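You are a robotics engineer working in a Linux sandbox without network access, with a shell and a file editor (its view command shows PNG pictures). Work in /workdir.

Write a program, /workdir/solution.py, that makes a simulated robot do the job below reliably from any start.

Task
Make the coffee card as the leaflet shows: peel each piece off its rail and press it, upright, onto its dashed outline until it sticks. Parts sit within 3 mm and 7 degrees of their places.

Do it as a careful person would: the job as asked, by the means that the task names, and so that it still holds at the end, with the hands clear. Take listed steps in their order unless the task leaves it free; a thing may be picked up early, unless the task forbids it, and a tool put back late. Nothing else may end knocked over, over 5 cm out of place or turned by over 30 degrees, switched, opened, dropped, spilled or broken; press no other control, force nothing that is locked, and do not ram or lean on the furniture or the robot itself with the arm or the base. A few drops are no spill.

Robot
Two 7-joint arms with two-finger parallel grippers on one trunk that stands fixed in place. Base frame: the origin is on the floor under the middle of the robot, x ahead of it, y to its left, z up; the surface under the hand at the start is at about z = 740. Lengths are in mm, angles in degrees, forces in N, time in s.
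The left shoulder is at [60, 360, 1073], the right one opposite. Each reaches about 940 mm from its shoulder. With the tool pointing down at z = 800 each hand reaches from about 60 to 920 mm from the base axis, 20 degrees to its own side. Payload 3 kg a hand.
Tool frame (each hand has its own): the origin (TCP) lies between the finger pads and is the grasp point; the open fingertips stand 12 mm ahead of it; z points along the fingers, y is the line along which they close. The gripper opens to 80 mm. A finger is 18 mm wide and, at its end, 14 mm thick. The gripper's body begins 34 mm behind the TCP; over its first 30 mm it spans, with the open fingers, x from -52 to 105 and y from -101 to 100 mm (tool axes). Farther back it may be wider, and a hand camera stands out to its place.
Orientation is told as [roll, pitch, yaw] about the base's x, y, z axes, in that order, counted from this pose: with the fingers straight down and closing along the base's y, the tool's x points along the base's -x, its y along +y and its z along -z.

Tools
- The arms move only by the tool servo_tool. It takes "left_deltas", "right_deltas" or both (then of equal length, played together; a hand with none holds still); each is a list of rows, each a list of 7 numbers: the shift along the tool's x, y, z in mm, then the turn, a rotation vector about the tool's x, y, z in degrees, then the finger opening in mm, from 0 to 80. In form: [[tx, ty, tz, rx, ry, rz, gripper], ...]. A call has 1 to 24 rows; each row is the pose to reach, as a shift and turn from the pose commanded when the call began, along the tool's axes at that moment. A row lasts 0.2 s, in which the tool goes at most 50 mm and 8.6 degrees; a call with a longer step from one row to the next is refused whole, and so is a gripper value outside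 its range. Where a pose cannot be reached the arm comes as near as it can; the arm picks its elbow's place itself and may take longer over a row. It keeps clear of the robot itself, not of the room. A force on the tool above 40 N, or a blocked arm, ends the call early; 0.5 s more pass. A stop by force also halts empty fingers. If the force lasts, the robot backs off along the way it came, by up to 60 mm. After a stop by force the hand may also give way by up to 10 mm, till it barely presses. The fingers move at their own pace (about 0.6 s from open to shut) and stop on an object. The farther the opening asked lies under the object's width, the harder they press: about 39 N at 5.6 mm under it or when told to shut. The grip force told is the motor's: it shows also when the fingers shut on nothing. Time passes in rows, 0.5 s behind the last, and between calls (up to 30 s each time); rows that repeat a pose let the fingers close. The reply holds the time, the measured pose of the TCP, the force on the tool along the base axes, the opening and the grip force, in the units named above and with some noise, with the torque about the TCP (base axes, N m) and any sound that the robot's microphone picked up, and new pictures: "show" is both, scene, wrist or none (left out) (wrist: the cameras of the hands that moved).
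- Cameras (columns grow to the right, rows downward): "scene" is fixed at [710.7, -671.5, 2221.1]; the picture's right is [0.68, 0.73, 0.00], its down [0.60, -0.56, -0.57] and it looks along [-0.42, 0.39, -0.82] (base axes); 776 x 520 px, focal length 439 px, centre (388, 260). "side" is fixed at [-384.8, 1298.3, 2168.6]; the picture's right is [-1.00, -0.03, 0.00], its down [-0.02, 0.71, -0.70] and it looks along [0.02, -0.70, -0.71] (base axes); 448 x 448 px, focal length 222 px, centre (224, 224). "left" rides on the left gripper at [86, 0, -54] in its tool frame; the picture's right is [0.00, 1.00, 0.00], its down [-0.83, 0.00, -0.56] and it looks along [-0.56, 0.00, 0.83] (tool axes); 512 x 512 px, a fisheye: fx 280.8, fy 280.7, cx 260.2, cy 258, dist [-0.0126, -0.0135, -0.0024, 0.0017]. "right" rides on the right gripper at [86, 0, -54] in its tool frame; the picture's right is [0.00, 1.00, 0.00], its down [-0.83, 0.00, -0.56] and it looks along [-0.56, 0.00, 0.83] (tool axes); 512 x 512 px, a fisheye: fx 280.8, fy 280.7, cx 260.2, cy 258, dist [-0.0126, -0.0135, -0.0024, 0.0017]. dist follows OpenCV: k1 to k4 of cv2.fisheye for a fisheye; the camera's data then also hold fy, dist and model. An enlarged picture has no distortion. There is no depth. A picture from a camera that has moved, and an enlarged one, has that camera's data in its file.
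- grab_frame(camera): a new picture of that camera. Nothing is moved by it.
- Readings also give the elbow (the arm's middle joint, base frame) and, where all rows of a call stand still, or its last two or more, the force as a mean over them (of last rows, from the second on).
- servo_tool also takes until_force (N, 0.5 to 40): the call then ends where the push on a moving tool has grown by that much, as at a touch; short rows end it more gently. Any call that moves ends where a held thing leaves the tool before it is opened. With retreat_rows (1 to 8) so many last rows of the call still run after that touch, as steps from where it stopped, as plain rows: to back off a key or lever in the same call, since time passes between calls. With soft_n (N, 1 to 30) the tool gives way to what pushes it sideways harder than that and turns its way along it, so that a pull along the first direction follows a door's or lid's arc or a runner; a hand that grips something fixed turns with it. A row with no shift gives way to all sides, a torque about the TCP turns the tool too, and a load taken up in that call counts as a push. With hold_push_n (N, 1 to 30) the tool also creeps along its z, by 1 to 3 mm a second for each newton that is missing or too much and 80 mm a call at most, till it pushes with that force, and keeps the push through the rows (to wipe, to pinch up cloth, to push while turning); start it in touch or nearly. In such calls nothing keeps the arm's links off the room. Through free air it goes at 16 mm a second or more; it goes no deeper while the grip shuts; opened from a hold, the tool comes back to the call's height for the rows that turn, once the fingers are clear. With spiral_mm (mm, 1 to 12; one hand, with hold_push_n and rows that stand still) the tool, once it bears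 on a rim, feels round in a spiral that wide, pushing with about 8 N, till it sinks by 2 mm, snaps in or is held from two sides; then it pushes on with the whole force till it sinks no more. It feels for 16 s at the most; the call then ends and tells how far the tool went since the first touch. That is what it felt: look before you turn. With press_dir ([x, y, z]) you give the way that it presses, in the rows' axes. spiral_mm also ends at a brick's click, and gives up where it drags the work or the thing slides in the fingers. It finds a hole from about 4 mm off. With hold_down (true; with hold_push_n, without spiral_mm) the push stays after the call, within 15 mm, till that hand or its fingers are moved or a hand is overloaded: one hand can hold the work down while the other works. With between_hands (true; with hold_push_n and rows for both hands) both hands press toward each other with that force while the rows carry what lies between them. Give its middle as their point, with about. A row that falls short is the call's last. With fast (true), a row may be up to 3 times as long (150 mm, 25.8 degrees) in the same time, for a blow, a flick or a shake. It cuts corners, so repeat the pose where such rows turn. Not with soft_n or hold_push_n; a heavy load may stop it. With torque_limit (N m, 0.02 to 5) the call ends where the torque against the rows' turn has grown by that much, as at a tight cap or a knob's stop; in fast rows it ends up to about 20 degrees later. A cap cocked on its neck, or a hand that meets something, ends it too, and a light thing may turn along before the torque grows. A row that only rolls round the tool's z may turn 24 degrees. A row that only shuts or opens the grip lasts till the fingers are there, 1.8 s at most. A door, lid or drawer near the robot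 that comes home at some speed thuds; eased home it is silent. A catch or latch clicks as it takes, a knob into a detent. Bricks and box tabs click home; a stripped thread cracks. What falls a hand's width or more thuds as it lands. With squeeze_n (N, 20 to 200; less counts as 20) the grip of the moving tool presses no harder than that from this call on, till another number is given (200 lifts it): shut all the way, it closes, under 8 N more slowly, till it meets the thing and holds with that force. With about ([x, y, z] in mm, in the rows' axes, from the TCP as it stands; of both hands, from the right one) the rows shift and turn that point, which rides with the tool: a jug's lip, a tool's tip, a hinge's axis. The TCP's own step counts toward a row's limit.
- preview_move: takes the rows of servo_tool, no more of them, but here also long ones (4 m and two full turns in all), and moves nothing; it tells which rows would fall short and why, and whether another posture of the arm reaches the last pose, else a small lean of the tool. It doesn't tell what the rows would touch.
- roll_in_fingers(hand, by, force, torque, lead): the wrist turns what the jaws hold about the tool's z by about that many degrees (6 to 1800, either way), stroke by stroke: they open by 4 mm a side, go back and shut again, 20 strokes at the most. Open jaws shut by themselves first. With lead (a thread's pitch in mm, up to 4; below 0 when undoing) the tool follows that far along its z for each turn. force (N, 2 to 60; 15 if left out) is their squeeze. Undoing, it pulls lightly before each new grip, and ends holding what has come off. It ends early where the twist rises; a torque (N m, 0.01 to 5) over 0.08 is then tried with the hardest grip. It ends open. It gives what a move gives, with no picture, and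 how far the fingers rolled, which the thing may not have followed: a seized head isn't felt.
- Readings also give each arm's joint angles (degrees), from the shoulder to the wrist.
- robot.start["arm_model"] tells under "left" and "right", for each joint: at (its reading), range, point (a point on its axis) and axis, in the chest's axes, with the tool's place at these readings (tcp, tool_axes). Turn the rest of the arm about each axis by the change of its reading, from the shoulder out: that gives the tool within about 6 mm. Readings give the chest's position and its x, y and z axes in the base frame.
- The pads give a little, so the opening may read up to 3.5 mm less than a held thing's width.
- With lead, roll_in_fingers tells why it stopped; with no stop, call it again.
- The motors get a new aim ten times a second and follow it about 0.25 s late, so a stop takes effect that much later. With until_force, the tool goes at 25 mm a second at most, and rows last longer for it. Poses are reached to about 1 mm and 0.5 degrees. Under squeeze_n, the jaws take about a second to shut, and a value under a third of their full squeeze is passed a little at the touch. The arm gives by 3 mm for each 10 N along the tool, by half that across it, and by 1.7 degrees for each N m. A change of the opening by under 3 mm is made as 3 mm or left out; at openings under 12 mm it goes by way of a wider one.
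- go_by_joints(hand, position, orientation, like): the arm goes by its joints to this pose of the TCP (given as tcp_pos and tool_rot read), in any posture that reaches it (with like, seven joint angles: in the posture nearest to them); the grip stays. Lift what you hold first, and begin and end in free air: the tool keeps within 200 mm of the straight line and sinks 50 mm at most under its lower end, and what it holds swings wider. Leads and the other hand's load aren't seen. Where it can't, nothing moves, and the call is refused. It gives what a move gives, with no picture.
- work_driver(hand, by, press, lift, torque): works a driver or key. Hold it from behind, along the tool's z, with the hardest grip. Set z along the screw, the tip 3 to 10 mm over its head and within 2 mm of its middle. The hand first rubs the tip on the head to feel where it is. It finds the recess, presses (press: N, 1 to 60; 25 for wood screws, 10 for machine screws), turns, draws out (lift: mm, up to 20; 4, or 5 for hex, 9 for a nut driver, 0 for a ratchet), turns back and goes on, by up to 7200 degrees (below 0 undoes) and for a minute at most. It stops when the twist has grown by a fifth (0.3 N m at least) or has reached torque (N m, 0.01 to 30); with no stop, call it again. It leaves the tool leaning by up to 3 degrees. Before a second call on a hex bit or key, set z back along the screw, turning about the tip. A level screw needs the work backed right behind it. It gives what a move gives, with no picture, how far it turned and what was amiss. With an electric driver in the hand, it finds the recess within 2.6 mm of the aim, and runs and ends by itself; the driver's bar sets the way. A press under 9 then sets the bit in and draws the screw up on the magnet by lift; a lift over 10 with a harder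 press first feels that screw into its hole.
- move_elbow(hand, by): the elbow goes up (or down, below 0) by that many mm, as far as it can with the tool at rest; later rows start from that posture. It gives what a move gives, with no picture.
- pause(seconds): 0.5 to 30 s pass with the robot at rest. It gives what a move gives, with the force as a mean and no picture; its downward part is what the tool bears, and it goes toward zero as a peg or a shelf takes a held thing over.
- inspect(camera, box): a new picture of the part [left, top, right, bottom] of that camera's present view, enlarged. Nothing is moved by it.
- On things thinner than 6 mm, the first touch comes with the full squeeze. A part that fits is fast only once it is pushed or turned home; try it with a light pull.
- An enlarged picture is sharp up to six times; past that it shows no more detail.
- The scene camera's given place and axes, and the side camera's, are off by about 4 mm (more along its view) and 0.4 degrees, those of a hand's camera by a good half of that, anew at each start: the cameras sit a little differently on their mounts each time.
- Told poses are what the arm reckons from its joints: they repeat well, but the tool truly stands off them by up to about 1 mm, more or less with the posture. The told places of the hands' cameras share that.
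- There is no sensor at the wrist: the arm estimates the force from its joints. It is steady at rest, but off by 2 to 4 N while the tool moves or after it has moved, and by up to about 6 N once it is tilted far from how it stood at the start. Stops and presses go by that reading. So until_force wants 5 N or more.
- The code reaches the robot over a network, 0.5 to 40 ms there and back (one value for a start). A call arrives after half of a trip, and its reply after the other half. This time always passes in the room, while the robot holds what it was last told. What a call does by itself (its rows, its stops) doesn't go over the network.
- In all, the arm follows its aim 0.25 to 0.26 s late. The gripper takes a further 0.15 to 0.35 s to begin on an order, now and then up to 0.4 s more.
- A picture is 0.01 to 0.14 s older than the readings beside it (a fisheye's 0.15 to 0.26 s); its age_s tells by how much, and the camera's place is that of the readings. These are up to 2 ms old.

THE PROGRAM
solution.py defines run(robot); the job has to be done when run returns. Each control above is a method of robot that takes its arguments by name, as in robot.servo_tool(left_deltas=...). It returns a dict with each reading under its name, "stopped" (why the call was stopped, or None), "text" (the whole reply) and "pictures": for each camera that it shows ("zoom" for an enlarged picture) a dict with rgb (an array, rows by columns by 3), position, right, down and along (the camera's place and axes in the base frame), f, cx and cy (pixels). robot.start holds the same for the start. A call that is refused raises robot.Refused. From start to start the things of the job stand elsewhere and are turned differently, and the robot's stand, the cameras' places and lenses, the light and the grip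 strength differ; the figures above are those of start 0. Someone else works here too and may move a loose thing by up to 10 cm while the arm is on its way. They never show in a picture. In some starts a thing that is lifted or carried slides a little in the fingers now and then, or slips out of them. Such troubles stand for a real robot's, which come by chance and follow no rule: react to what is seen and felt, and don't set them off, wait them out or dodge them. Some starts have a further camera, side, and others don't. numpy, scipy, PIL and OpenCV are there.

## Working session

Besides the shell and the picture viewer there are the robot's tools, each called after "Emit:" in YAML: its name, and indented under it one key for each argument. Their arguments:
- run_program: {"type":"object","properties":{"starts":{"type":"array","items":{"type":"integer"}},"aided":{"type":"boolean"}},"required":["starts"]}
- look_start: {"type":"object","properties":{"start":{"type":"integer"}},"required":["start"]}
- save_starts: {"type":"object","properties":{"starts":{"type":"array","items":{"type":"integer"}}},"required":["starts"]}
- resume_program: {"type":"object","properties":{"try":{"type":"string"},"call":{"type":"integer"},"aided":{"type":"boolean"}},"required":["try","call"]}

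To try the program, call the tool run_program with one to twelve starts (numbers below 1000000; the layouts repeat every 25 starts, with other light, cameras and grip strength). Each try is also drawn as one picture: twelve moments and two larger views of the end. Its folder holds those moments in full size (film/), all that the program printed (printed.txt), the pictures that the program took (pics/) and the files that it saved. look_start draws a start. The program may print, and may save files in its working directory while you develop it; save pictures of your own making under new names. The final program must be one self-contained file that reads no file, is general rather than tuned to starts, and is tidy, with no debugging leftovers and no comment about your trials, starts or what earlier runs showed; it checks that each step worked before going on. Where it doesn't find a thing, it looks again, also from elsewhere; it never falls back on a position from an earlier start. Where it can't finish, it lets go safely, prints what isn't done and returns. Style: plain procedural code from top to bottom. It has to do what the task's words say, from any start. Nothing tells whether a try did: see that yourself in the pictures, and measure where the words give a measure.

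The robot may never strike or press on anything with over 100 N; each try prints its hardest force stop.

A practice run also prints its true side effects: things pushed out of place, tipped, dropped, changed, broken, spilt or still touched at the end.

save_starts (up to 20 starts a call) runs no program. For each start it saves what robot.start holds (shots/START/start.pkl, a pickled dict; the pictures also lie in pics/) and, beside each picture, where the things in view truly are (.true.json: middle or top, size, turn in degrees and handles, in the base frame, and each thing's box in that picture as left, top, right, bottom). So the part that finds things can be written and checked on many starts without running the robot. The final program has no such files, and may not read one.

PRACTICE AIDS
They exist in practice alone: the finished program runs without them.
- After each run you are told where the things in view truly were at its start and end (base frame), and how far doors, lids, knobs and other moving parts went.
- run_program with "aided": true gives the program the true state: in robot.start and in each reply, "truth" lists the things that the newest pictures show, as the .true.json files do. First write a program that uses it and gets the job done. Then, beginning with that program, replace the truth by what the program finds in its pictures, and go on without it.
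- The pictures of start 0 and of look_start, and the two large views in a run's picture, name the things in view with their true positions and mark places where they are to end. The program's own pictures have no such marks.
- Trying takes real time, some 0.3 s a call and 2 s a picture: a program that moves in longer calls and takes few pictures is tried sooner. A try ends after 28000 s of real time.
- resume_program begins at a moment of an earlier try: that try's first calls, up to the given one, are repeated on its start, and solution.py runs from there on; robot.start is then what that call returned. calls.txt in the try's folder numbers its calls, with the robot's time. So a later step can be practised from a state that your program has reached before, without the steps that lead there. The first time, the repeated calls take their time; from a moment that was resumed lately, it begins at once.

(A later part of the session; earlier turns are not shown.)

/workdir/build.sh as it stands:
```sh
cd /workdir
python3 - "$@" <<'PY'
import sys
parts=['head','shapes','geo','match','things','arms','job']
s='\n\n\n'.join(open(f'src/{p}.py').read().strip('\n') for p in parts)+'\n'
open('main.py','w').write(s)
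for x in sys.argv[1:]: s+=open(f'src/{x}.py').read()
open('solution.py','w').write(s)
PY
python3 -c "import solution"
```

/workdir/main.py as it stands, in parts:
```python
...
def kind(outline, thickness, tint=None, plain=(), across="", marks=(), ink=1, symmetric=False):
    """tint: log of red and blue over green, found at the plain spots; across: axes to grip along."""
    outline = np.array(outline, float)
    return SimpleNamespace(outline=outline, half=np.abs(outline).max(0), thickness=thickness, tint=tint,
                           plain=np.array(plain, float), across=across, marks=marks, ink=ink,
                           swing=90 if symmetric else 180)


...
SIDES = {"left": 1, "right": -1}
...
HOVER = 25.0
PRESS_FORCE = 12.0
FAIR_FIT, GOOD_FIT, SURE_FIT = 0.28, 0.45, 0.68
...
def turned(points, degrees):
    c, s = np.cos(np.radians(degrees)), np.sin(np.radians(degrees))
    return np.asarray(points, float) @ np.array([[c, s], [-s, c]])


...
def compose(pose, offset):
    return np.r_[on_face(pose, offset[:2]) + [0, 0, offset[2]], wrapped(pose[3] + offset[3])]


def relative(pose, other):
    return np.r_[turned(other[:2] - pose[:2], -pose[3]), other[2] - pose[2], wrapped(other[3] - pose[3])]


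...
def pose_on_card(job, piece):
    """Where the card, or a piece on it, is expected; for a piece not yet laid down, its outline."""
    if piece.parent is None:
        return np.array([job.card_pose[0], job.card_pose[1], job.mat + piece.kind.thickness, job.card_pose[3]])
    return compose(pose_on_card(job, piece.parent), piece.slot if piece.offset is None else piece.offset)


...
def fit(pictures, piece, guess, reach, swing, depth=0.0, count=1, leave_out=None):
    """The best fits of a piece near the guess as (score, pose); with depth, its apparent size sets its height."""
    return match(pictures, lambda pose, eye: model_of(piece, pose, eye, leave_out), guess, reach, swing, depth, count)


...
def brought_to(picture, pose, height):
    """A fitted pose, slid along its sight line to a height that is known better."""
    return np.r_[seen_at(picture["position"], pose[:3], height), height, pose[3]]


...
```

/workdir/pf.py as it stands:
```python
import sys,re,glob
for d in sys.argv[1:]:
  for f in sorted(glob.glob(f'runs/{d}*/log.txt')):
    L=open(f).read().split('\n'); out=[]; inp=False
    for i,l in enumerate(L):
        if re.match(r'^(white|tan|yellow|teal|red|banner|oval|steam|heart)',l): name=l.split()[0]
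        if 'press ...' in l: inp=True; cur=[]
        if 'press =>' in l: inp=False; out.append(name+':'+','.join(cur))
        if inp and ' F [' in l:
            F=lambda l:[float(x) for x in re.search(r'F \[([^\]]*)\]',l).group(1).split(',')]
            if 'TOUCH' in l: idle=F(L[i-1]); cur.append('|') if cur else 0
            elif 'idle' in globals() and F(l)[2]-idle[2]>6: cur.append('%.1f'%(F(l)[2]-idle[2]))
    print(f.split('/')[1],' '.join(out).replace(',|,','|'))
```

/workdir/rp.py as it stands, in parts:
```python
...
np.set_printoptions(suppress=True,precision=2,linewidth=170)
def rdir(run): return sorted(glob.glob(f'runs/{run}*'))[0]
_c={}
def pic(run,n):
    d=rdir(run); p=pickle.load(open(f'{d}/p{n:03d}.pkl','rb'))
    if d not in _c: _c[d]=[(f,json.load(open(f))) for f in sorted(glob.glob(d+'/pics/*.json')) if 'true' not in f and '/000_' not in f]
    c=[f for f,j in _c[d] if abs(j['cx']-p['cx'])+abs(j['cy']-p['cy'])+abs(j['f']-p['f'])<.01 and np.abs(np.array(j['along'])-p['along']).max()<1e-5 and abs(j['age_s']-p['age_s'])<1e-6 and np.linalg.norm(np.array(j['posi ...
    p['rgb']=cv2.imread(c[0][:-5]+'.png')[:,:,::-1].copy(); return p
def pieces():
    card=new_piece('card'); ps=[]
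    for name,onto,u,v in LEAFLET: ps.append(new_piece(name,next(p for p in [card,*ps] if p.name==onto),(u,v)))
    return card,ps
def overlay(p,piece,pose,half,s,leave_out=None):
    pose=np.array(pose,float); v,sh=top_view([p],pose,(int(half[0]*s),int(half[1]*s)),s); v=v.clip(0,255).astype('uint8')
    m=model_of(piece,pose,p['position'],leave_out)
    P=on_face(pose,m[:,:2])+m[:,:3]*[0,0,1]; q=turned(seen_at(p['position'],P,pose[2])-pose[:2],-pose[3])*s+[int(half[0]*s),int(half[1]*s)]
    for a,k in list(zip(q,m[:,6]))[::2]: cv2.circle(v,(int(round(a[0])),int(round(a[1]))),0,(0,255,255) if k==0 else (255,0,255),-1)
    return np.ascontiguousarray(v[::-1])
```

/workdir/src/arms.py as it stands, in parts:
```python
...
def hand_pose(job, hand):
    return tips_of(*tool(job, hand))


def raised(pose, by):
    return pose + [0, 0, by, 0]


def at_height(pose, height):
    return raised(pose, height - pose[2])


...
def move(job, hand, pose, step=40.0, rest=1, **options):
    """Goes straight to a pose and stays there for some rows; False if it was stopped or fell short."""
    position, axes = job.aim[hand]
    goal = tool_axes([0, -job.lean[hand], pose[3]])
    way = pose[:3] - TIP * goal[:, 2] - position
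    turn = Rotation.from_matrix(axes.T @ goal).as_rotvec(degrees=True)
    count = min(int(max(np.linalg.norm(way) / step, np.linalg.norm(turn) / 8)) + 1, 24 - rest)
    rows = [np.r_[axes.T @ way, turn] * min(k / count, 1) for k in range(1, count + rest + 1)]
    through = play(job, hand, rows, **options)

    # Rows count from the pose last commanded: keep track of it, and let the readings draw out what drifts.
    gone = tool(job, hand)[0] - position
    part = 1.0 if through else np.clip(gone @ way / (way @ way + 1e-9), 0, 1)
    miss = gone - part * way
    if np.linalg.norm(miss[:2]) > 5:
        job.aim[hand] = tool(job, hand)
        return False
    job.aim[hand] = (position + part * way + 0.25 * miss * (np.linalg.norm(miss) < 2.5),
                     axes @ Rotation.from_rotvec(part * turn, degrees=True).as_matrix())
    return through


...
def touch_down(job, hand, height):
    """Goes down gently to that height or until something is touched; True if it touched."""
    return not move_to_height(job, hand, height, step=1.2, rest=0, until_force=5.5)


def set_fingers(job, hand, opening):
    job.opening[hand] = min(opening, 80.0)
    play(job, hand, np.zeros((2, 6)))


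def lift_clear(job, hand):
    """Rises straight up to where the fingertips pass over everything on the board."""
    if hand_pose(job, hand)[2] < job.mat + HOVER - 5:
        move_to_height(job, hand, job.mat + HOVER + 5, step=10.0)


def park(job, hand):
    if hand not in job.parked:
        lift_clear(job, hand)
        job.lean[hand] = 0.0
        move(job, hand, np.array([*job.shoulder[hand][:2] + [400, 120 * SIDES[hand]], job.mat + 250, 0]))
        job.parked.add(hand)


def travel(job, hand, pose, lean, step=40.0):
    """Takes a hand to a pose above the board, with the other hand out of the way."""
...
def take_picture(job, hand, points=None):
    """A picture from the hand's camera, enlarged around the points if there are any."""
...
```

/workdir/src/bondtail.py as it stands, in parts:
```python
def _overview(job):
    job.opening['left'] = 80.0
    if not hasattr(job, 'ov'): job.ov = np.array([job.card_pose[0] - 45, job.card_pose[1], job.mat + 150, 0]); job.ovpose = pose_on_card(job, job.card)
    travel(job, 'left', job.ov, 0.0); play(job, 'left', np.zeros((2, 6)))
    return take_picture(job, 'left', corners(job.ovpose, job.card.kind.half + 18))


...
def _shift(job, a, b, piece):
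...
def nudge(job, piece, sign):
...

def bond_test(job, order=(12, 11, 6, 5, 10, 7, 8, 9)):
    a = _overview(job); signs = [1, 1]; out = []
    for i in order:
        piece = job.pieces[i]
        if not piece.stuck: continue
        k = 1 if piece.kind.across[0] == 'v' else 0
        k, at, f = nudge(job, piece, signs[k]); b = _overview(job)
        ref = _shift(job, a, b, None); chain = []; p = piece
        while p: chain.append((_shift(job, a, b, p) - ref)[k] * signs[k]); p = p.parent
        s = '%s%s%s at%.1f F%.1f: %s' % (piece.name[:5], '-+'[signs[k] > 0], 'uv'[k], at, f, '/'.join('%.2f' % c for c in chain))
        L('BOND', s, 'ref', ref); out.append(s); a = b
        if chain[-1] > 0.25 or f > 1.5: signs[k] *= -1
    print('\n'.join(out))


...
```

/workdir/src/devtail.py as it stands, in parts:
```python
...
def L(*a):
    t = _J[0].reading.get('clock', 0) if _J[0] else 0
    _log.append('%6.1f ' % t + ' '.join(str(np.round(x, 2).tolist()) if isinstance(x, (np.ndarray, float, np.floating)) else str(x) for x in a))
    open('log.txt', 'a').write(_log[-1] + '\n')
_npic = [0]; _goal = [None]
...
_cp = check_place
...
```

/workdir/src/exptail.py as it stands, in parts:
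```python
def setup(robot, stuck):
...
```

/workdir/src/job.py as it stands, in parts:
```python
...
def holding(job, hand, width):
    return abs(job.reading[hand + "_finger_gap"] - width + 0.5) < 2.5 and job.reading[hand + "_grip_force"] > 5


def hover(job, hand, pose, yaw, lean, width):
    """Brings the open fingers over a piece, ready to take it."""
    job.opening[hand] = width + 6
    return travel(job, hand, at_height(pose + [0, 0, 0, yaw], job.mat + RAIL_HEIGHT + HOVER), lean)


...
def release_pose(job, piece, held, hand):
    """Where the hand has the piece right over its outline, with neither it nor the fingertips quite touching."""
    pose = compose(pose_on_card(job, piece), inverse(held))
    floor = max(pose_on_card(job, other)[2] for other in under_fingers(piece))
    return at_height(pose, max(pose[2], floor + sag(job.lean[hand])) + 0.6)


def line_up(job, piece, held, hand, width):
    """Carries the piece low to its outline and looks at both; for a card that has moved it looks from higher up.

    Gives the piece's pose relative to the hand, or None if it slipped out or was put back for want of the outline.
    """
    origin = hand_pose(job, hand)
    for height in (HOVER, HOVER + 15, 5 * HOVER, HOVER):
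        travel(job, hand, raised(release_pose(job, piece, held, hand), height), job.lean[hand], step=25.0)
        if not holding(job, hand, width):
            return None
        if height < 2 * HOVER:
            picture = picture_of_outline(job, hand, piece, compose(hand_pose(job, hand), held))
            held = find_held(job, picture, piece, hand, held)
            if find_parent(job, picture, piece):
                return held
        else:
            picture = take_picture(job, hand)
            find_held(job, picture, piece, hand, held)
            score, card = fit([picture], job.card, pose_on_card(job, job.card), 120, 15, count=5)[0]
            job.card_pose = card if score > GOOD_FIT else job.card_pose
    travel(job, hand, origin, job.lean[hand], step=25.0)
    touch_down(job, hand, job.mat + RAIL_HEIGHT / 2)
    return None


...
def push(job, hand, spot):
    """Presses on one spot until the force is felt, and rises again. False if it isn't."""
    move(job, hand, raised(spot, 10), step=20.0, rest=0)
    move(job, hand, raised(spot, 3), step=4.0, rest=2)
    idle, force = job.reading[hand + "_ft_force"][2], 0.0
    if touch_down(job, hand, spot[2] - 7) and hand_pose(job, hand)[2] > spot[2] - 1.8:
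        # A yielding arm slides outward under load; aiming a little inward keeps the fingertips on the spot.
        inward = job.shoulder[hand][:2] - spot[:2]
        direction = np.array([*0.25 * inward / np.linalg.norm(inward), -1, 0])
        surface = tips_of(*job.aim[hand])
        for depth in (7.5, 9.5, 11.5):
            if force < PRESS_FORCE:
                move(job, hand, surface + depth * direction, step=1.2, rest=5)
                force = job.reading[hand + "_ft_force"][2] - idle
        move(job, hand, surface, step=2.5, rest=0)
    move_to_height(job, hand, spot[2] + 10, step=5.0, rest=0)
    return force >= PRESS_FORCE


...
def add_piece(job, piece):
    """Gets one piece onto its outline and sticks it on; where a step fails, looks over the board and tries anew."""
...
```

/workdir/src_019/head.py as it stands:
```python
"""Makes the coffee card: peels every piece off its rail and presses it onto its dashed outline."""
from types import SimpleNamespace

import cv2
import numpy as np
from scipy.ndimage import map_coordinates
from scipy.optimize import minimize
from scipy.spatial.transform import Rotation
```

```bash
cd /workdir; cat > t30.py <<'E'
from rp import *
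card,ps=pieces(); w=ps[0]; w.stuck=True; w.offset=w.slot+[-.3,.3,0,-.1]
p=pic('028_start8',15)
a=overlay(p,card,[680.12,61.11,751.6,-89.44],(100,75),4); b=overlay(p,card,[678.6,60.6,751.6,-90.05],(100,75),4)
cv2.imwrite('my/a.png',np.vstack([np.hstack([a,b]),np.hstack([cv2.resize(p['rgb'],(a.shape[1],a.shape[0])),a*0])])[:,:,::-1])
for g in ([678.51,60.66,751.6,-90.0],[678.6,60.6,751.6,-90.05]):
  for reach,sw in ((.5,.3),(1,.5),(2.5,1),(2.5,3)):
    print(reach,sw,fit([p],card,np.array(g),reach,sw)[0])
E
python3 t30.py
```

```text
0.5 0.3 (np.float64(0.23023235815230259), array([679.5 ,  60.9 , 751.6 , -89.83]))
1 0.5 (np.float64(0.22699798204436764), array([679.55,  60.89, 751.6 , -89.78]))
2.5 1 (np.float64(0.23081183235591402), array([679.48,  60.9 , 751.6 , -89.84]))
2.5 3 (np.float64(0.23130164848970672), array([679.47,  60.91, 751.6 , -89.85]))
0.5 0.3 (np.float64(0.2264820201752424), array([679.57,  60.9 , 751.6 , -89.77]))
1 0.5 (np.float64(0.22653875577685717), array([679.57,  60.9 , 751.6 , -89.76]))
2.5 1 (np.float64(0.2265147546142684), array([679.56,  60.9 , 751.6 , -89.77]))
2.5 3 (np.float64(0.22675264663643693), array([679.56,  60.9 , 751.6 , -89.77]))
```

View /workdir/my/a.png

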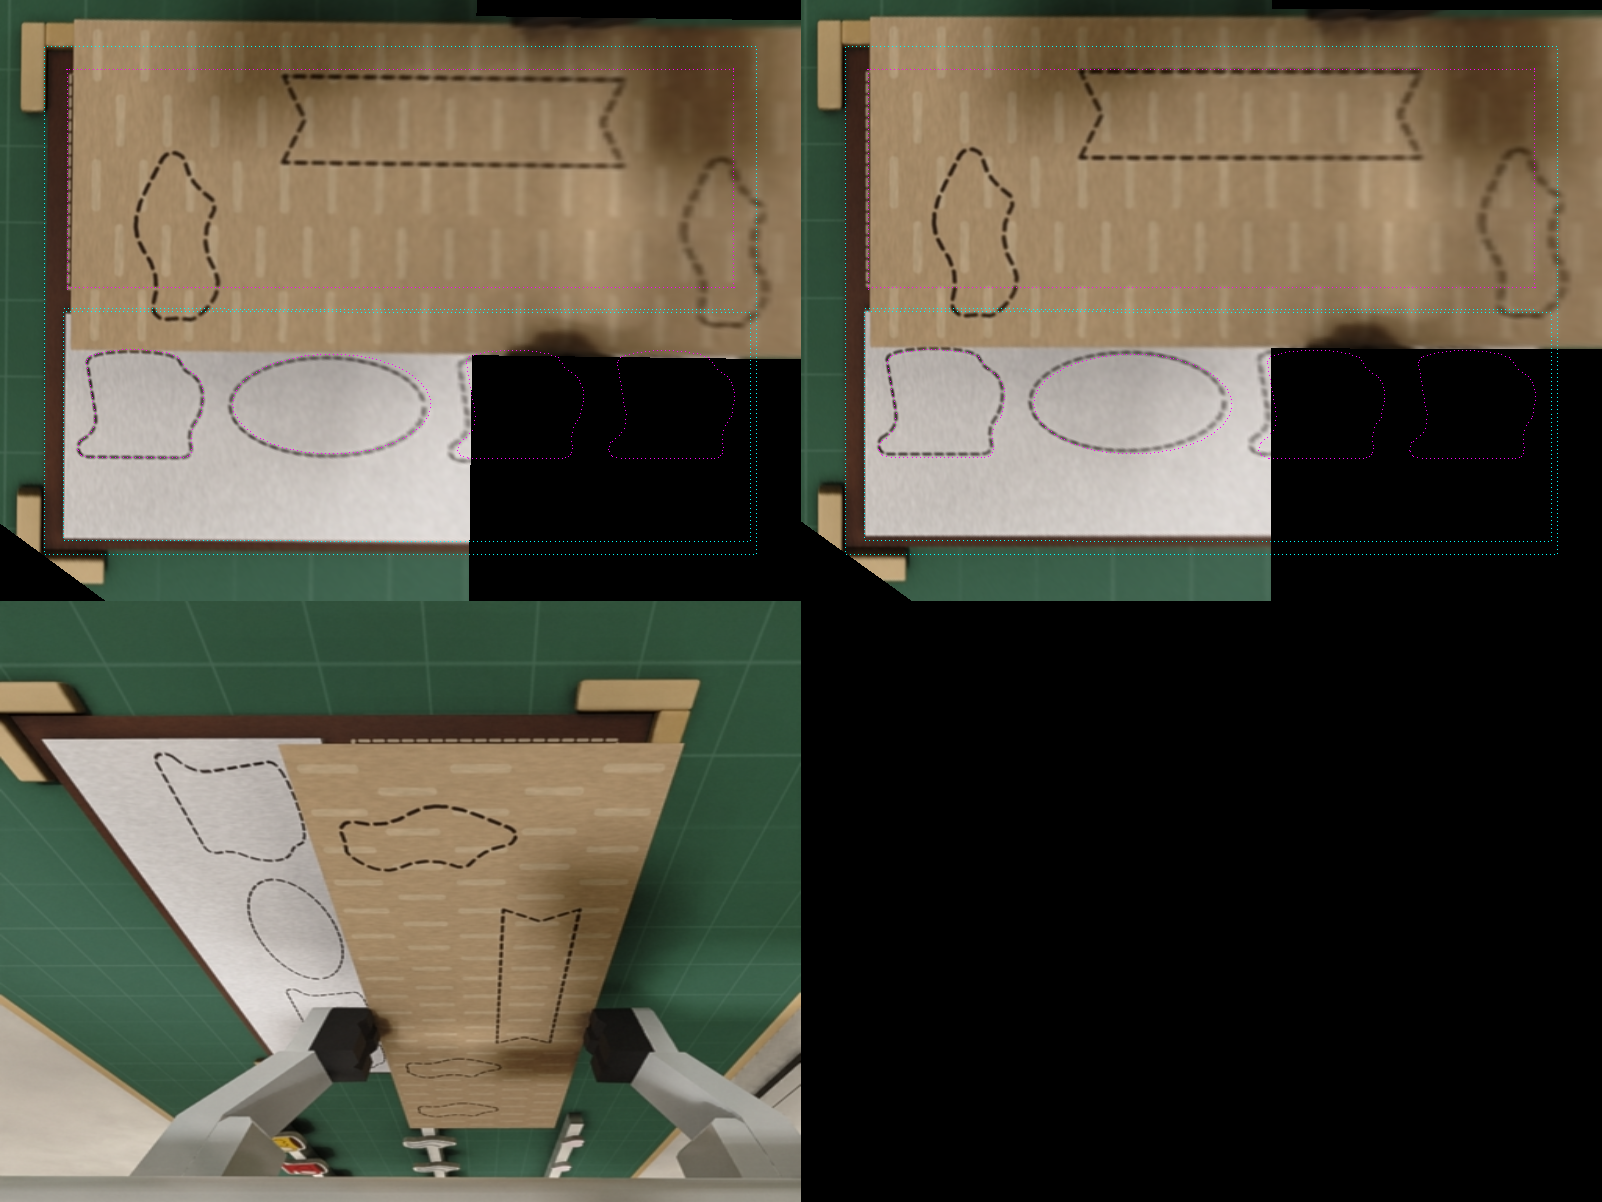

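```bash
cd /workdir; cat > t31.py <<'E'
from rp import *
import re,sys
def vec(s): return np.array([float(x) for x in s.split(',')])
for d in sorted(glob.glob('runs/028*')+glob.glob('runs/021*')):
    run=d.split('/')[1]+'/'; L=open(d+'/log.txt').read().split('\n'); out=[]
    for which in (0,1):
        card,ps=pieces(); piece=ps[which]
        i=[k for k,l in enumerate(L) if l.startswith(piece.name)][0]
        if which:
            w=ps[0]; w.stuck=True; o=vec([l for l in L[:i] if 'check_place => True' in l][-1].split()[-1]); w.offset=w.slot+[o[0],o[1],0,o[2]]
        j=[k for k in range(i,len(L)) if 'line_up ...' in L[k]][0]
        m=[re.search(r'pic (\d+) \[[^\]]*\] \[([^\]]*)\].*guess \[([^\]]*)\]',l) for l in L[j:j+60] if 'fit '+piece.name in l][0]
        c=[re.search(r'pic (\d+) \[[^\]]*\] \[([^\]]*)\].*guess \[([^\]]*)\]',l) for l in L[j:j+60] if 'fit card' in l]
        p=pic(run,int(m[1])); p['blind'].append((raised(vec(m[2]),-1.5),-piece.kind.half-3,piece.kind.half+3))
        prior,old=vec(c[0][3]),vec(c[0][2]); post=[x for x in c if x[1]!=c[0][1]][0]; p2=pic(run,int(post[1])); post=vec(post[2])
        slot=piece.slot*[1,1,0,1]
        def anch(p,g,lo=None):
            sc,f=fit([p],card,g,2.5,3,depth=1.5,leave_out=lo)[0]
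            return brought_to(p,compose(f,slot),g[2]),f[2]-g[2],sc
        new,dz,sc=anch(p,prior); post2,dz2,sc2=anch(p2,prior,piece)
        R=lambda a:relative(post2,a)[[0,1,3]]
        print(run[:12],which,'prior',R(compose(prior,slot)),'old',R(compose(old,slot)),'new',R(new),'post',R(compose(post,slot)),'dz %.1f %.1f'%(dz,dz2))
E
python3 t31.py | sort -k2,2
```

```text
Traceback (most recent call last):
  File "/workdir/t31.py", line 14, in <module>
    p=pic(run,int(m[1])); p['blind'].append((raised(vec(m[2]),-1.5),-piece.kind.half-3,piece.kind.half+3))
  File "/workdir/rp.py", line 8, in pic
    d=rdir(run); p=pickle.load(open(f'{d}/p{n:03d}.pkl','rb'))
                               ~~~~^^^^^^^^^^^^^^^^^^^^^^^^^^
NotADirectoryError: [Errno 20] Not a directory: 'runs/021_start1/calls.txt/p010.pkl'
```

```bash
cd /workdir; sed -i "s|def rdir(run): return sorted(glob.glob(f'runs/{run}\*'))\[0\]|def rdir(run): return sorted(glob.glob(f'runs/{run}*'), key=len)[0]|" rp.py; sed -i "s|run=d.split('/')\[1\]+'/';|run=d.split('/')[1];|" t31.py; python3 t31.py | sort -k2,2
```

```text
021_start1 0 prior [ 1.41 -0.2  -0.  ] old [ 0.47 -0.39  0.08] new [ 1.45 -1.55  0.  ] post [ 0.71 -0.41  0.04] dz 1.1 -0.7
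021_start14 0 prior [ 1.4  -2.36  0.2 ] old [ 0.6  -0.1   0.21] new [-1.39  1.85  0.14] post [ 0.36 -0.2   0.05] dz -2.1 -0.4
021_start2 0 prior [2.   0.01 0.03] old [ 0.74 -0.64  0.07] new [-1.26  1.42  0.01] post [ 0.79 -0.44  0.07] dz -2.1 -0.8
021_start24 0 prior [0.82 1.15 0.  ] old [-0.49  0.2   0.  ] new [ 0.31 -0.67 -0.02] post [-0.33  0.18 -0.06] dz 0.9 0.3
021_start5 0 prior [ 2.41 -2.69  0.2 ] old [ 0.84 -0.89 -0.01] new [ 0.06 -0.09 -0.04] post [ 0.84 -0.48  0.06] dz -0.9 -0.9
021_start7 0 prior [1.1  0.7  0.21] old [-0.25 -0.46 -0.19] new [ 0.6  -1.31 -0.18] post [ 0.26 -0.18  0.04] dz 0.9 -0.3
028_start10 0 prior [ 1.53 -0.49  0.01] old [-0.77 -0.46 -0.18] new [-0.4  -0.89 -0.2 ] post [-0.67  0.24 -0.18] dz 0.4 0.6
028_start6 0 prior [-0.62  1.31 -0.  ] old [ 0.34 -0.39 -0.  ] new [ 1.35 -1.46  0.  ] post [ 0.54 -0.34 -0.  ] dz 1.1 -0.7
028_start8 0 prior [1.14 0.07 0.01] old [ 0.34 -0.4   0.01] new [-0.58  0.57  0.  ] post [ 0.86 -0.53  0.06] dz -1.0 -1.0
028_start9 0 prior [ 0.59 -0.54  0.14] old [-0.09  0.07  0.01] new [ 0.89 -0.93  0.04] post [ 0.13 -0.11  0.03] dz 1.1 -0.2
021_start1 1 prior [0.16 0.09 0.15] old [ 0.01  0.38 -0.12] new [-0.13  0.24 -0.18] post [ 0.32  0.16 -0.03] dz -0.2 -0.4
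021_start14 1 prior [ 0.54 -0.76  0.03] old [ 0.26 -0.25  0.03] new [-0.45 -0.95  0.03] post [ 0.33  0.19 -0.07] dz -1.0 -0.6
021_start2 1 prior [-0.76  0.03  0.09] old [-0.33 -0.14 -0.01] new [-0.28 -0.09 -0.03] post [-0.23 -0.14  0.05] dz 0.1 0.3
021_start24 1 prior [-0.59  1.18  0.07] old [-0.35  0.96  0.13] new [-0.01  1.14  0.07] post [ 0.   -0.06 -0.03] dz 0.3 0.1
021_start5 1 prior [-0.14  0.62  0.12] old [-0.2   1.33  0.08] new [-0.14  1.16 -0.02] post [0.1  0.06 0.01] dz -0.2 -0.3
021_start7 1 prior [0.59 0.49 0.01] old [ 0.59  1.39 -0.09] new [0.04 1.04 0.05] post [ 0.57  0.3  -0.12] dz -0.6 -0.7
028_start10 1 prior [ 0.05 -0.17 -0.03] old [ 0.03  0.27 -0.11] new [-0.24  0.05 -0.1 ] post [ 0.3   0.13 -0.06] dz -0.3 -0.3
028_start6 1 prior [-0.74  0.02  0.1 ] old [-0.47  0.03  0.01] new [-0.35  0.1  -0.02] post [-0.13 -0.07  0.02] dz 0.1 0.2
028_start8 1 prior [ 0.69  0.09 -0.01] old [-0.06  1.7   0.55] new [-0.89 -0.32 -0.01] post [ 0.85  0.45 -0.11] dz -1.8 -1.0
028_start9 1 prior [ 0.89  0.33 -0.11] old [ 0.48  0.23 -0.13] new [ 0.03 -0.03 -0.  ] post [ 0.49  0.25 -0.09] dz -0.5 -0.6
```

```bash
cd /workdir; python3 - <<'E'
p='src/job.py'; s=open(p).read()
s=s.replace('''        direction = np.array([*0.25 * inward / np.linalg.norm(inward), -1, 0])''','''        direction = np.array([*0.275 * inward / np.linalg.norm(inward), -1, 0])''')
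s=s.replace('''        for depth in (7.5, 9.5, 11.5):
            if force < PRESS_FORCE:
                move(job, hand, surface + depth * direction, step=1.2, rest=5)''','''        for depth in (16, 19, 22):
            if force < PRESS_FORCE:
                move(job, hand, surface + depth * direction, step=2.0, rest=10)''')
s=s.replace('''        travel(job, hand, raised(release_pose(job, piece, held, hand), height), job.lean[hand], step=25.0)
        if not holding(job, hand, width):
            return None
        if height < 2 * HOVER:''','''        above = raised(release_pose(job, piece, held, hand), height)
        if piece.parent is job.card:
            # A panel hides much of the card; from over the card's middle, both of its long edges show.
            above[:2] += job.card_pose[:2] - pose_on_card(job, piece)[:2]
        travel(job, hand, above, job.lean[hand], step=25.0)
        if not holding(job, hand, width):
            return None
        if height < 2 * HOVER:''')
open(p,'w').write(s)
p='src/arms.py'; s=open(p).read()
s=s.replace("if np.linalg.norm(miss[:2]) > 5:","if np.linalg.norm(miss[:2]) > 5 + abs(miss[2]) / 3:")
open(p,'w').write(s)
p='src/head.py'; s=open(p).read()
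s=s.replace("PRESS_FORCE = 12.0","PRESS_FORCE = 24.0")
open(p,'w').write(s)
p='src/bondtail.py'; s=open(p).read()
s=s.replace("        if chain[-1] > 0.25 or f > 1.5: signs[k] *= -1\n","        signs[k] *= -1\n")
s=s.replace("s = '%s%s%s at%.1f F%.1f: %s' % (piece.name[:5], '-+'[signs[k] > 0], 'uv'[k], at, f, '/'.join('%.2f' % c for c in chain))","s = '%s%s F%.0f %s' % (piece.name[:2], '-+'[signs[k] > 0], f, '/'.join('%.1f' % c for c in chain))")
s=s.replace("print('\\n'.join(out))","print(' | '.join(out))")
open(p,'w').write(s)
E
grep -n "0.275\|16, 19\|above\[:2\]" src/job.py; sh build.sh devtail bondtail
```

```text
154:            above[:2] += job.card_pose[:2] - pose_on_card(job, piece)[:2]
222:        direction = np.array([*0.275 * inward / np.linalg.norm(inward), -1, 0])
224:        for depth in (16, 19, 22):
```

Emit:
run_program:
  starts: [6,8,11,13]

```text
start 6: the program ran to its end; ended at 858 s after 552 calls; force stops 0; side effects: none; picture: runs/029_start6/film.png
truly, at the start (base frame, mm): tan ribbed panel middle [680.0, 285.0, 760.0], turned -90.0 degrees; white lower panel middle [585.0, 285.0, 760.0], turned -90.0 degrees; red cup cutout middle [595.0, -165.0, 761.0], turned -90.0 degrees; steam cutout middle [680.0, -166.0, 761.0], turned -90.0 degrees; teal cup cutout middle [595.0, -220.0, 761.0], turned -90.0 degrees; steam cutout middle [680.0, -221.0, 761.0], turned -90.0 degrees; yellow cup cutout middle [595.0, -110.0, 761.0], turned -90.0 degrees; steam cutout middle [680.0, -111.0, 761.0], turned -90.0 degrees; oval coffee label middle [770.0, 330.0, 761.0], turned -90.0 degrees; pink greeting banner middle [770.0, 240.0, 761.0], turned -90.0 degrees; green project board middle [680.0, 60.0, 749.0], turned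 -90.0 degrees; large brown card middle [680.0, 60.0, 751.0], turned -90.0 degrees
truly, at the end (base frame, mm): tan ribbed panel middle [710.0, 61.0, 753.0], turned -90.0 degrees; white lower panel middle [649.0, 61.0, 753.0], turned -90.0 degrees; red cup cutout middle [656.0, 126.0, 755.0], turned -91.0 degrees; steam cutout middle [701.0, -2.0, 755.0], turned -90.0 degrees; small heart cutout middle [656.0, -4.0, 758.0], turned -90.0 degrees; teal cup cutout middle [654.0, 32.0, 755.0], turned -90.0 degrees; steam cutout middle [701.0, 34.0, 755.0], turned -90.0 degrees; small heart cutout middle [654.0, 33.0, 758.0], turned -90.0 degrees; yellow cup cutout middle [655.0, -5.0, 755.0], turned -91.0 degrees; steam cutout middle [702.0, 127.0, 755.0], turned -92.0 degrees; small heart cutout middle [656.0, 128.0, 758.0], turned -91.0 degrees; oval coffee label middle [656.0, 79.0, 755.0], turned -91.0 degrees; pink greeting banner middle [719.0, 80.0, 755.0], turned -90.0 degrees
he+ F0 1.5/0.2/0.1/0.2 | he- F2 1.0/1.0/0.4/0.4 | ov+ F2 1.1/0.1/-0.0 | ba- F0 1.9/-0.0/-0.1 | he+ F2 1.0/1.0/0.7/0.8 | st+ F2 0.9/0.1/0.1 | st- F0 1.0/1.1/1.0 | st+ F1 0.9/1.0/0.9
S SLID(-0.1,-0.2,-5)

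start 8: the program ran to its end; ended at 850 s after 555 calls; force stops 0; side effects: none; picture: runs/029_start8/film.png
truly, at the start (base frame, mm): tan ribbed panel middle [680.0, 285.0, 760.0], turned -90.0 degrees; white lower panel middle [585.0, 285.0, 760.0], turned -90.0 degrees; red cup cutout middle [595.0, -165.0, 761.0], turned -90.0 degrees; steam cutout middle [680.0, -166.0, 761.0], turned -90.0 degrees; small heart cutout middle [760.0, -165.0, 761.0], turned -90.0 degrees; teal cup cutout middle [595.0, -220.0, 761.0], turned -90.0 degrees; steam cutout middle [680.0, -221.0, 761.0], turned -90.0 degrees; small heart cutout middle [760.0, -220.0, 761.0], turned -90.0 degrees; yellow cup cutout middle [595.0, -110.0, 761.0], turned -90.0 degrees; steam cutout middle [680.0, -111.0, 761.0], turned -90.0 degrees; small heart cutout middle [760.0, -110.0, 761.0], turned -90.0 degrees; oval coffee label middle [770.0, 330.0, 761.0], turned -90.0 degrees; pink greeting banner middle [770.0, 240.0, 761.0], turned -90.0 degrees; green project board middle [680.0, 60.0, 749.0], turned -90.0 degrees; large brown card middle [680.0, 60.0, 751.0], turned -90.0 degrees; coffee card leaflet middle [957.0, 72.0, 873.0], turned -89.0 degrees
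truly, at the end (base frame, mm): tan ribbed panel middle [711.0, 60.0, 753.0], turned -90.0 degrees; white lower panel middle [650.0, 59.0, 753.0], turned -90.0 degrees; red cup cutout middle [656.0, 125.0, 755.0], turned -90.0 degrees; steam cutout middle [702.0, 34.0, 755.0], turned -89.0 degrees; small heart cutout middle [656.0, -4.0, 758.0], turned -89.0 degrees; teal cup cutout middle [656.0, 32.0, 755.0], turned -90.0 degrees; steam cutout middle [703.0, -5.0, 755.0], turned -89.0 degrees; small heart cutout middle [655.0, 34.0, 758.0], turned -89.0 degrees; yellow cup cutout middle [657.0, -6.0, 755.0], turned -90.0 degrees; steam cutout middle [701.0, 123.0, 755.0], turned -92.0 degrees; small heart cutout middle [658.0, 127.0, 758.0], turned -89.0 degrees; oval coffee label middle [656.0, 77.0, 755.0], turned -92.0 degrees; pink greeting banner middle [722.0, 79.0, 755.0], turned -89.0 degrees
he+ F0 1.8/1.9/0.8/0.8 | he- F0 1.6/1.0/0.8/0.8 | ov+ F2 0.9/0.9/0.8 | ba- F0 1.4/0.7/0.7 | he+ F2 1.9/0.2/0.1/0.0 | st+ F1 3.9/0.2/0.2 | st- F3 0.9/0.8/0.8 | st+ F2 1.8/0.8/0.8
S SLID(0.0,-1.0,-5)

start 11: the program ran to its end; ended at 857 s after 552 calls; force stops 0; side effects: none; picture: runs/029_start11/film.png
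truly, at the start (base frame, mm): tan ribbed panel middle [680.0, 235.0, 760.0], turned -90.0 degrees; white lower panel middle [585.0, 235.0, 760.0], turned -90.0 degrees; red cup cutout middle [595.0, -215.0, 761.0], turned -90.0 degrees; steam cutout middle [680.0, -216.0, 761.0], turned -90.0 degrees; small heart cutout middle [760.0, -215.0, 761.0], turned -90.0 degrees; teal cup cutout middle [595.0, -270.0, 761.0], turned -90.0 degrees; steam cutout middle [680.0, -271.0, 761.0], turned -90.0 degrees; small heart cutout middle [760.0, -270.0, 761.0], turned -90.0 degrees; yellow cup cutout middle [595.0, -160.0, 761.0], turned -90.0 degrees; steam cutout middle [680.0, -161.0, 761.0], turned -90.0 degrees; small heart cutout middle [760.0, -160.0, 761.0], turned -90.0 degrees; oval coffee label middle [770.0, 280.0, 761.0], turned -90.0 degrees; pink greeting banner middle [770.0, 190.0, 761.0], turned -90.0 degrees; large brown card middle [680.0, 10.0, 751.0], turned -90.0 degrees; green project board middle [680.0, 10.0, 749.0], turned -90.0 degrees; coffee card leaflet middle [953.0, 36.0, 873.0], turned -88.0 degrees
truly, at the end (base frame, mm): tan ribbed panel middle [710.0, 10.0, 753.0], turned -90.0 degrees; white lower panel middle [649.0, 10.0, 753.0], turned -91.0 degrees; red cup cutout middle [657.0, 75.0, 755.0], turned -90.0 degrees; steam cutout middle [700.0, -54.0, 755.0], turned -91.0 degrees; small heart cutout middle [655.0, -54.0, 758.0], turned -91.0 degrees; teal cup cutout middle [655.0, -18.0, 755.0], turned -91.0 degrees; steam cutout middle [701.0, -17.0, 755.0], turned -91.0 degrees; small heart cutout middle [655.0, -16.0, 758.0], turned -92.0 degrees; yellow cup cutout middle [655.0, -55.0, 755.0], turned -91.0 degrees; steam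 cutout middle [702.0, 76.0, 755.0], turned -91.0 degrees; small heart cutout middle [657.0, 76.0, 758.0], turned -91.0 degrees; oval coffee label middle [658.0, 28.0, 755.0], turned -90.0 degrees; pink greeting banner middle [722.0, 29.0, 755.0], turned -91.0 degrees
he+ F3 2.2/2.2/1.1/1.1 | he- F0 0.3/0.3/0.4/0.4 | ov+ F1 2.6/-0.0/-0.0 | ba- F0 0.8/0.8/0.7 | he+ F0 2.3/2.3/0.8/0.7 | st+ F3 0.1/0.1/0.1 | st- F0 1.1/1.1/1.0 | st+ F0 0.4/0.5/0.4
S

start 13: the program ran to its end; ended at 857 s after 553 calls; force stops 0; side effects: none; picture: runs/029_start13/film.png
truly, at the start (base frame, mm): tan ribbed panel middle [680.0, 285.0, 760.0], turned -90.0 degrees; white lower panel middle [585.0, 285.0, 760.0], turned -90.0 degrees; red cup cutout middle [595.0, -165.0, 761.0], turned -90.0 degrees; steam cutout middle [680.0, -166.0, 761.0], turned -90.0 degrees; teal cup cutout middle [595.0, -220.0, 761.0], turned -90.0 degrees; steam cutout middle [680.0, -221.0, 761.0], turned -90.0 degrees; yellow cup cutout middle [595.0, -110.0, 761.0], turned -90.0 degrees; steam cutout middle [680.0, -111.0, 761.0], turned -90.0 degrees; oval coffee label middle [770.0, 330.0, 761.0], turned -90.0 degrees; pink greeting banner middle [770.0, 240.0, 761.0], turned -90.0 degrees; large brown card middle [680.0, 60.0, 751.0], turned -90.0 degrees; green project board middle [680.0, 60.0, 749.0], turned -90.0 degrees
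truly, at the end (base frame, mm): tan ribbed panel middle [710.0, 59.0, 753.0], turned -91.0 degrees; white lower panel middle [650.0, 60.0, 753.0], turned -90.0 degrees; red cup cutout middle [656.0, 125.0, 755.0], turned -90.0 degrees; steam cutout middle [701.0, 32.0, 755.0], turned -90.0 degrees; small heart cutout middle [657.0, -3.0, 758.0], turned -89.0 degrees; teal cup cutout middle [655.0, 32.0, 755.0], turned -90.0 degrees; steam cutout middle [701.0, -5.0, 755.0], turned -90.0 degrees; small heart cutout middle [654.0, 33.0, 758.0], turned -91.0 degrees; yellow cup cutout middle [655.0, -5.0, 755.0], turned -90.0 degrees; steam cutout middle [701.0, 124.0, 755.0], turned -91.0 degrees; small heart cutout middle [658.0, 126.0, 758.0], turned -91.0 degrees; oval coffee label middle [658.0, 78.0, 755.0], turned -90.0 degrees; pink greeting banner middle [723.0, 78.0, 755.0], turned -89.0 degrees
he+ F1 2.8/0.4/0.1/0.0 | he- F0 0.4/0.0/-0.0/-0.0 | ov+ F1 3.1/1.0/1.0 | ba- F0 0.8/0.9/0.8 | he+ F1 2.6/0.3/0.0/0.1 | st+ F0 1.7/0.8/0.7 | st- F0 1.1/1.1/1.1 | st+ F0 1.1/1.1/1.0
S
```

```bash
cd /workdir; python3 - <<'E'
p='src/bondtail.py'; s=open(p).read()
i=s.index('def bond_test')
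s=s[:i]+'''def loosen(job, piece, sign):
    hand = 'left'; job.opening[hand] = 0.0
    pose = pose_on_card(job, piece); g = compose(pose, np.array([-sign * 99.0, 0, 0, 90])); along = turned([sign, 0], pose[3])
    travel(job, hand, raised(g, HOVER), 0.0); set_fingers(job, hand, 0.0)
    move(job, hand, raised(g, 8), step=10.); move(job, hand, raised(g, 1), step=4.); touch_down(job, hand, g[2] - 8)
    z = hand_pose(job, hand)[2]; L('loosen touch', z - job.mat); g = at_height(g, max(z + 0.5, job.mat + 1.4)); move(job, hand, g, step=2.)
    move(job, hand, g + np.r_[along * 7, 0, 0], step=0.4, rest=2)
    move(job, hand, g + np.r_[along * 3, 0, 0], step=1, rest=1); lift_clear(job, hand)


def bond_test(job, order=(0, 1, 12, 11, 6, 10, 5, 7, 8, 9)):
    job.opening['left'] = 80.0; hover(job, 'left', pose_on_card(job, job.pieces[0]), 0, 0.0, 74); _cp(job, job.pieces[0], 'left')
    a = _overview(job); signs = [1, 1]; out = []
    for i in order:
        piece = job.pieces[i]
        if not piece.stuck: continue
        if i < 2:
            k, f = 0, 0; loosen(job, piece, signs[0])
        else:
            k = 1 if piece.kind.across[0] == 'v' else 0
            k, at, f = nudge(job, piece, signs[k])
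        b = _overview(job)
        ref = _shift(job, a, b, None); chain = []; p = piece
        while p: chain.append((_shift(job, a, b, p) - ref)[k] * signs[k]); p = p.parent
        s = '%s%s %s' % (piece.name[:2], '-+'[signs[k] > 0], '/'.join('%.1f' % c for c in chain))
        L('BOND', s, 'ref', ref, 'F', f); out.append(s); a = b
        if i < 2: piece.offset = piece.offset + [(chain[0] - chain[1]) * signs[0], 0, 0, 0]
        signs[k] *= -1
    print(' | '.join(out))


def after(job):
    bond_test(job)
    for hand in SIDES: park(job, hand)
'''
open(p,'w').write(s)
E
sh build.sh devtail exptail bondtail exp1; t=$(grep "check_place =>" runs/029_start6/log.txt | sed -n 26p); echo $t; awk '$2>600 && $2<650' runs/029_start6/calls.txt | tr '\n' ';'; cat runs/029_start6/sum.txt | tr '\n' ';'; python3 pf.py 029; python3 pq.py 029 | tr '\n' ' ' | sed 's/e+0[0-9]//g' | cut -c1-1200
```

```text
621.9 check_place => True 0.5,0.1,-0.1
386 600.5 s servo_tool;387 600.5 s inspect;388 602.0 s servo_tool;389 603.5 s servo_tool;390 603.5 s inspect;391 605.1 s servo_tool;392 606.2 s servo_tool;393 608.0 s servo_tool;394 608.0 s inspect;395 609.5 s servo_tool;396 610.2 s servo_tool;397 611.6 s servo_tool;398 613.2 s servo_tool;399 617.5 s servo_tool;400 619.5 s servo_tool;401 620.6 s servo_tool;402 621.9 s servo_tool;403 622.0 s inspect;404 626.1 s servo_tool;405 629.6 s servo_tool;406 630.6 s servo_tool;407 630.6 s inspect;408 634.1 s servo_tool;409 634.2 s inspect;410 635.7 s servo_tool;411 636.9 s servo_tool;412 639.1 s servo_tool;413 640.1 s servo_tool;414 641.8 s servo_tool;415 643.2 s servo_tool;416 644.3 s servo_tool;417 645.4 s servo_tool;418 646.6 s servo_tool;419 647.7 s servo_tool;420 648.9 s servo_tool;S ;white panel l/0/0 -0.0,0.4,-0.0 P -0.2,0.6,-0.1 ;tan panel l/0/0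 -0.6,0.4,0.1 P -0.6,0.3,0.1 ;yellow cup r/180/0 0.7,0.2,-0.3 P 0.6,0.1,-0.3 ;teal cup r/180/0 0.6,-0.3,0.2 P 0.6,-0.4,0.1 ;red cup l/0/0 -0.5,0.9,-0.3 P -0.6,0.9,-0.2 ;banner l/0/0 -0.3,-0.7,-0.0 P -0.3,-0.7,-0.0 ;oval l/0/0 -0.1,-0.3,-0.0 P -0.1,-0.4,-0.1 ;steam l/90/0 0.3,0.5,-0.4 P 0.4,0.4,-0.3 ;steam r/90/0 SLID(-0.1,-0.2,-5) 0.3,-0.4,-0.0 P 0.4,-0.4,0.0 ;steam r/90/0 -0.3,0.2,-0.4 P -0.4,0.2,-0.5 ;heart r/180/0 0.4,0.3,-0.6 P 0.4,0.3,-0.6 ;heart r/180/0 0.6,0.4,0.0 P 0.5,0.5,-0.1 ;heart r/180/0 0.5,0.1,0.0 P 0.5,0.1,-0.1 0.4,0.1,0.8 0.5,0.6,0.6 -0.1,-0.2,0.2 0.1,-0.6,0.0 0.4,0.3,0.1 0.5,0.4,-0.3 0.3,-0.4,0.1 -0.4,0.2,-0.4;029_start11 white:28.7|27.5|26.6 tan:25.1|25.5|23.9 yellow:28.3 teal:27.4 red:25.5 banner:25.1 oval:28.3 steam:23.1 steam:25.6 steam:26.0 heart:24.1 heart:27.4 heart:28.1
029_start13 white:28.3|28.8|27.8 tan:26.5|27.2|23.6 yellow:27.8 teal:25.8 red:28.7 banner:27.3 oval:29.9 steam:27.6 steam:24.7 steam:24.7 heart:23.7 heart:25.8 heart:29.0
029_start6 white:28.8|27.5|29.2 tan:23.1|28.3|24.3 yellow:26.5 teal:25.6 red:29.8 banner:24.7 oval:28.9 steam:27.0 steam:24.6 steam:24.1 heart:23.8 heart:25.3 heart:25.6
029_start8 white:26.2|29.8|26.5 tan:26.1|27.0|26.1 yellow:28.6 teal:26.0 red:29.2 banner:25.6 oval:28.1 steam:25.5 steam:24.6 steam:24.8 heart:23.9 heart:26.3 heart:27.1
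68 R lean Fz q_rad q_tan slip_r slip_t mm/N 9 [ 6.4713  0.0000  2.8830 -9.0000e-02  1.0000e-02  2.0000e-02   6.0000e-02  5.4000e-01] sd [0.4  0.04 0.03 0.15 0.09 0.01] 24 [ 6.8213  0.0000  2.7040 -1.0000e-01  2.0000e-02 -4.0000e-02   0.0000  5.8000e-01] sd [0.78 0.05 0.02 0.2  0.14 0.02] 27 [ 7.2249  0.0000  2.5310 -8.0000e-02  2.0000e-02 -9.0000e-02   0.0000  6.2000e-01] sd [0.79 0.06 0.03 0.25 0.15 0.02] 8 [ 7.6246  0.0000  2.3640 -7.0000e-02 -1.0000e-02 -2.2000e-01   7.0000e-02  6.6000e-01] sd [0.62 0.03 0.03 0.29 0.07 0.01] max |q| [0.17 0.17 0.16 0.16 0.16 0.16 0.16 0.16] 
```

Emit:
resume_program:
  try: "029_start6"
  call: 403

```text
start 6: the program ran to its end; ended at 909 s after 184 calls; force stops 0; side effects: none; picture: runs/030_start6/film.png
truly, at the start (base frame, mm): tan ribbed panel middle [680.0, 285.0, 760.0], turned -90.0 degrees; white lower panel middle [585.0, 285.0, 760.0], turned -90.0 degrees; red cup cutout middle [595.0, -165.0, 761.0], turned -90.0 degrees; steam cutout middle [680.0, -166.0, 761.0], turned -90.0 degrees; teal cup cutout middle [595.0, -220.0, 761.0], turned -90.0 degrees; steam cutout middle [680.0, -221.0, 761.0], turned -90.0 degrees; yellow cup cutout middle [595.0, -110.0, 761.0], turned -90.0 degrees; steam cutout middle [680.0, -111.0, 761.0], turned -90.0 degrees; oval coffee label middle [770.0, 330.0, 761.0], turned -90.0 degrees; pink greeting banner middle [770.0, 240.0, 761.0], turned -90.0 degrees; green project board middle [680.0, 60.0, 749.0], turned -90.0 degrees; large brown card middle [680.0, 60.0, 751.0], turned -90.0 degrees
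truly, at the end (base frame, mm): tan ribbed panel middle [710.0, 65.0, 753.0], turned -90.0 degrees; white lower panel middle [649.0, 56.0, 753.0], turned -90.0 degrees; red cup cutout middle [656.0, 121.0, 755.0], turned -91.0 degrees; steam cutout middle [702.0, 1.0, 755.0], turned -90.0 degrees; small heart cutout middle [655.0, -8.0, 758.0], turned -91.0 degrees; teal cup cutout middle [653.0, 27.0, 755.0], turned -90.0 degrees; steam cutout middle [701.0, 38.0, 755.0], turned -91.0 degrees; small heart cutout middle [653.0, 29.0, 758.0], turned -90.0 degrees; yellow cup cutout middle [655.0, -10.0, 755.0], turned -91.0 degrees; steam cutout middle [702.0, 131.0, 755.0], turned -90.0 degrees; small heart cutout middle [654.0, 123.0, 758.0], turned -91.0 degrees; oval coffee label middle [655.0, 74.0, 755.0], turned -91.0 degrees; pink greeting banner middle [721.0, 84.0, 755.0], turned -90.0 degrees
wh+ 4.7/-0.7 | ta- 5.5/-4.9 | he+ 1.2/0.2/0.0/0.1 | he- 1.6/1.6/0.3/0.3 | ov+ 0.8/-0.0/-0.1 | he- 1.4/0.1/-0.1/-0.1 | ba+ 1.0/1.0/0.9 | st+ 0.6/0.5/0.6 | st- 1.3/0.7/0.7 | st+ 0.8/0.8/0.6
```

```bash
cd /workdir; cat >> src/exptail.py <<'E'


def flip_test(job, piece):
    pose = pose_on_card(job, piece); hand, yaw, width = 'left', 0, 56.0
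    hover(job, hand, pose, yaw, 0.0, width); _cp(job, piece, hand); pose = pose_on_card(job, piece)
    g = pose.copy()
    move(job, hand, raised(g, 10), step=10.); move(job, hand, raised(g, 2), step=4.); touch_down(job, hand, g[2] - 8)
    g = at_height(g, hand_pose(job, hand)[2] + 0.1); move(job, hand, g, step=2.)
    set_fingers(job, hand, width + 2); set_fingers(job, hand, width - 4)
    move(job, hand, raised(g, 12), step=1.5); up = g + [-120, 100, 230, 0]; move(job, hand, up, step=15., rest=3)
    take_picture(job, hand); n = [_npic[0]]
    for lean in (40, 80):
        job.lean[hand] = lean; move(job, hand, up, rest=5); take_picture(job, hand); n.append(_npic[0])
    print('flip', n, job.reading['left_tool_rot'], job.reading['left_finger_gap'])
    job.lean[hand] = 0; move(job, hand, up, rest=3); move(job, hand, raised(g, 14), step=15., rest=3); touch_down(job, hand, g[2] + 0.5)
    set_fingers(job, hand, width + 6); lift_clear(job, hand)
E
cat > src/exp1.py <<'E'


def run(robot):
    job = setup(robot, 0)
    for i in (0, 2, 3, 4, 6, 10, 11, 12):
        add_piece(job, job.pieces[i])
    flip_test(job, job.pieces[0])
    for hand in SIDES: park(job, hand)
E
sh build.sh devtail exptail exp1
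```

```text
(no output)
```

Emit:
resume_program:
  try: "029_start6"
  call: 2

```text
start 6: the program ran to its end; ended at 451 s after 278 calls; force stops 0; side effects: none; picture: runs/031_start6/film.png
truly, at the start (base frame, mm): tan ribbed panel middle [680.0, 285.0, 760.0], turned -90.0 degrees; white lower panel middle [585.0, 285.0, 760.0], turned -90.0 degrees; red cup cutout middle [595.0, -165.0, 761.0], turned -90.0 degrees; steam cutout middle [680.0, -166.0, 761.0], turned -90.0 degrees; teal cup cutout middle [595.0, -220.0, 761.0], turned -90.0 degrees; steam cutout middle [680.0, -221.0, 761.0], turned -90.0 degrees; yellow cup cutout middle [595.0, -110.0, 761.0], turned -90.0 degrees; steam cutout middle [680.0, -111.0, 761.0], turned -90.0 degrees; oval coffee label middle [770.0, 330.0, 761.0], turned -90.0 degrees; pink greeting banner middle [770.0, 240.0, 761.0], turned -90.0 degrees; green project board middle [680.0, 60.0, 749.0], turned -90.0 degrees; large brown card middle [680.0, 60.0, 751.0], turned -90.0 degrees
truly, at the end (base frame, mm): tan ribbed panel middle [679.0, 285.0, 760.0], turned -90.0 degrees; white lower panel middle [647.0, 59.0, 753.0], turned -90.0 degrees; red cup cutout middle [653.0, 124.0, 755.0], turned -90.0 degrees; steam cutout middle [679.0, -166.0, 761.0], turned -90.0 degrees; small heart cutout middle [653.0, -5.0, 758.0], turned -89.0 degrees; teal cup cutout middle [653.0, 31.0, 755.0], turned -90.0 degrees; steam cutout middle [679.0, -221.0, 761.0], turned -90.0 degrees; small heart cutout middle [653.0, 32.0, 758.0], turned -88.0 degrees; yellow cup cutout middle [653.0, -6.0, 755.0], turned -90.0 degrees; steam cutout middle [679.0, -111.0, 761.0], turned -90.0 degrees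; small heart cutout middle [485.0, 269.0, 742.0], turned -5.0 degrees; oval coffee label middle [652.0, 83.0, 755.0], turned -89.0 degrees; pink greeting banner middle [769.0, 240.0, 761.0], turned -90.0 degrees
flip [49, 50, 51] [-1.0, -80.5, -88.7] 55.0
```

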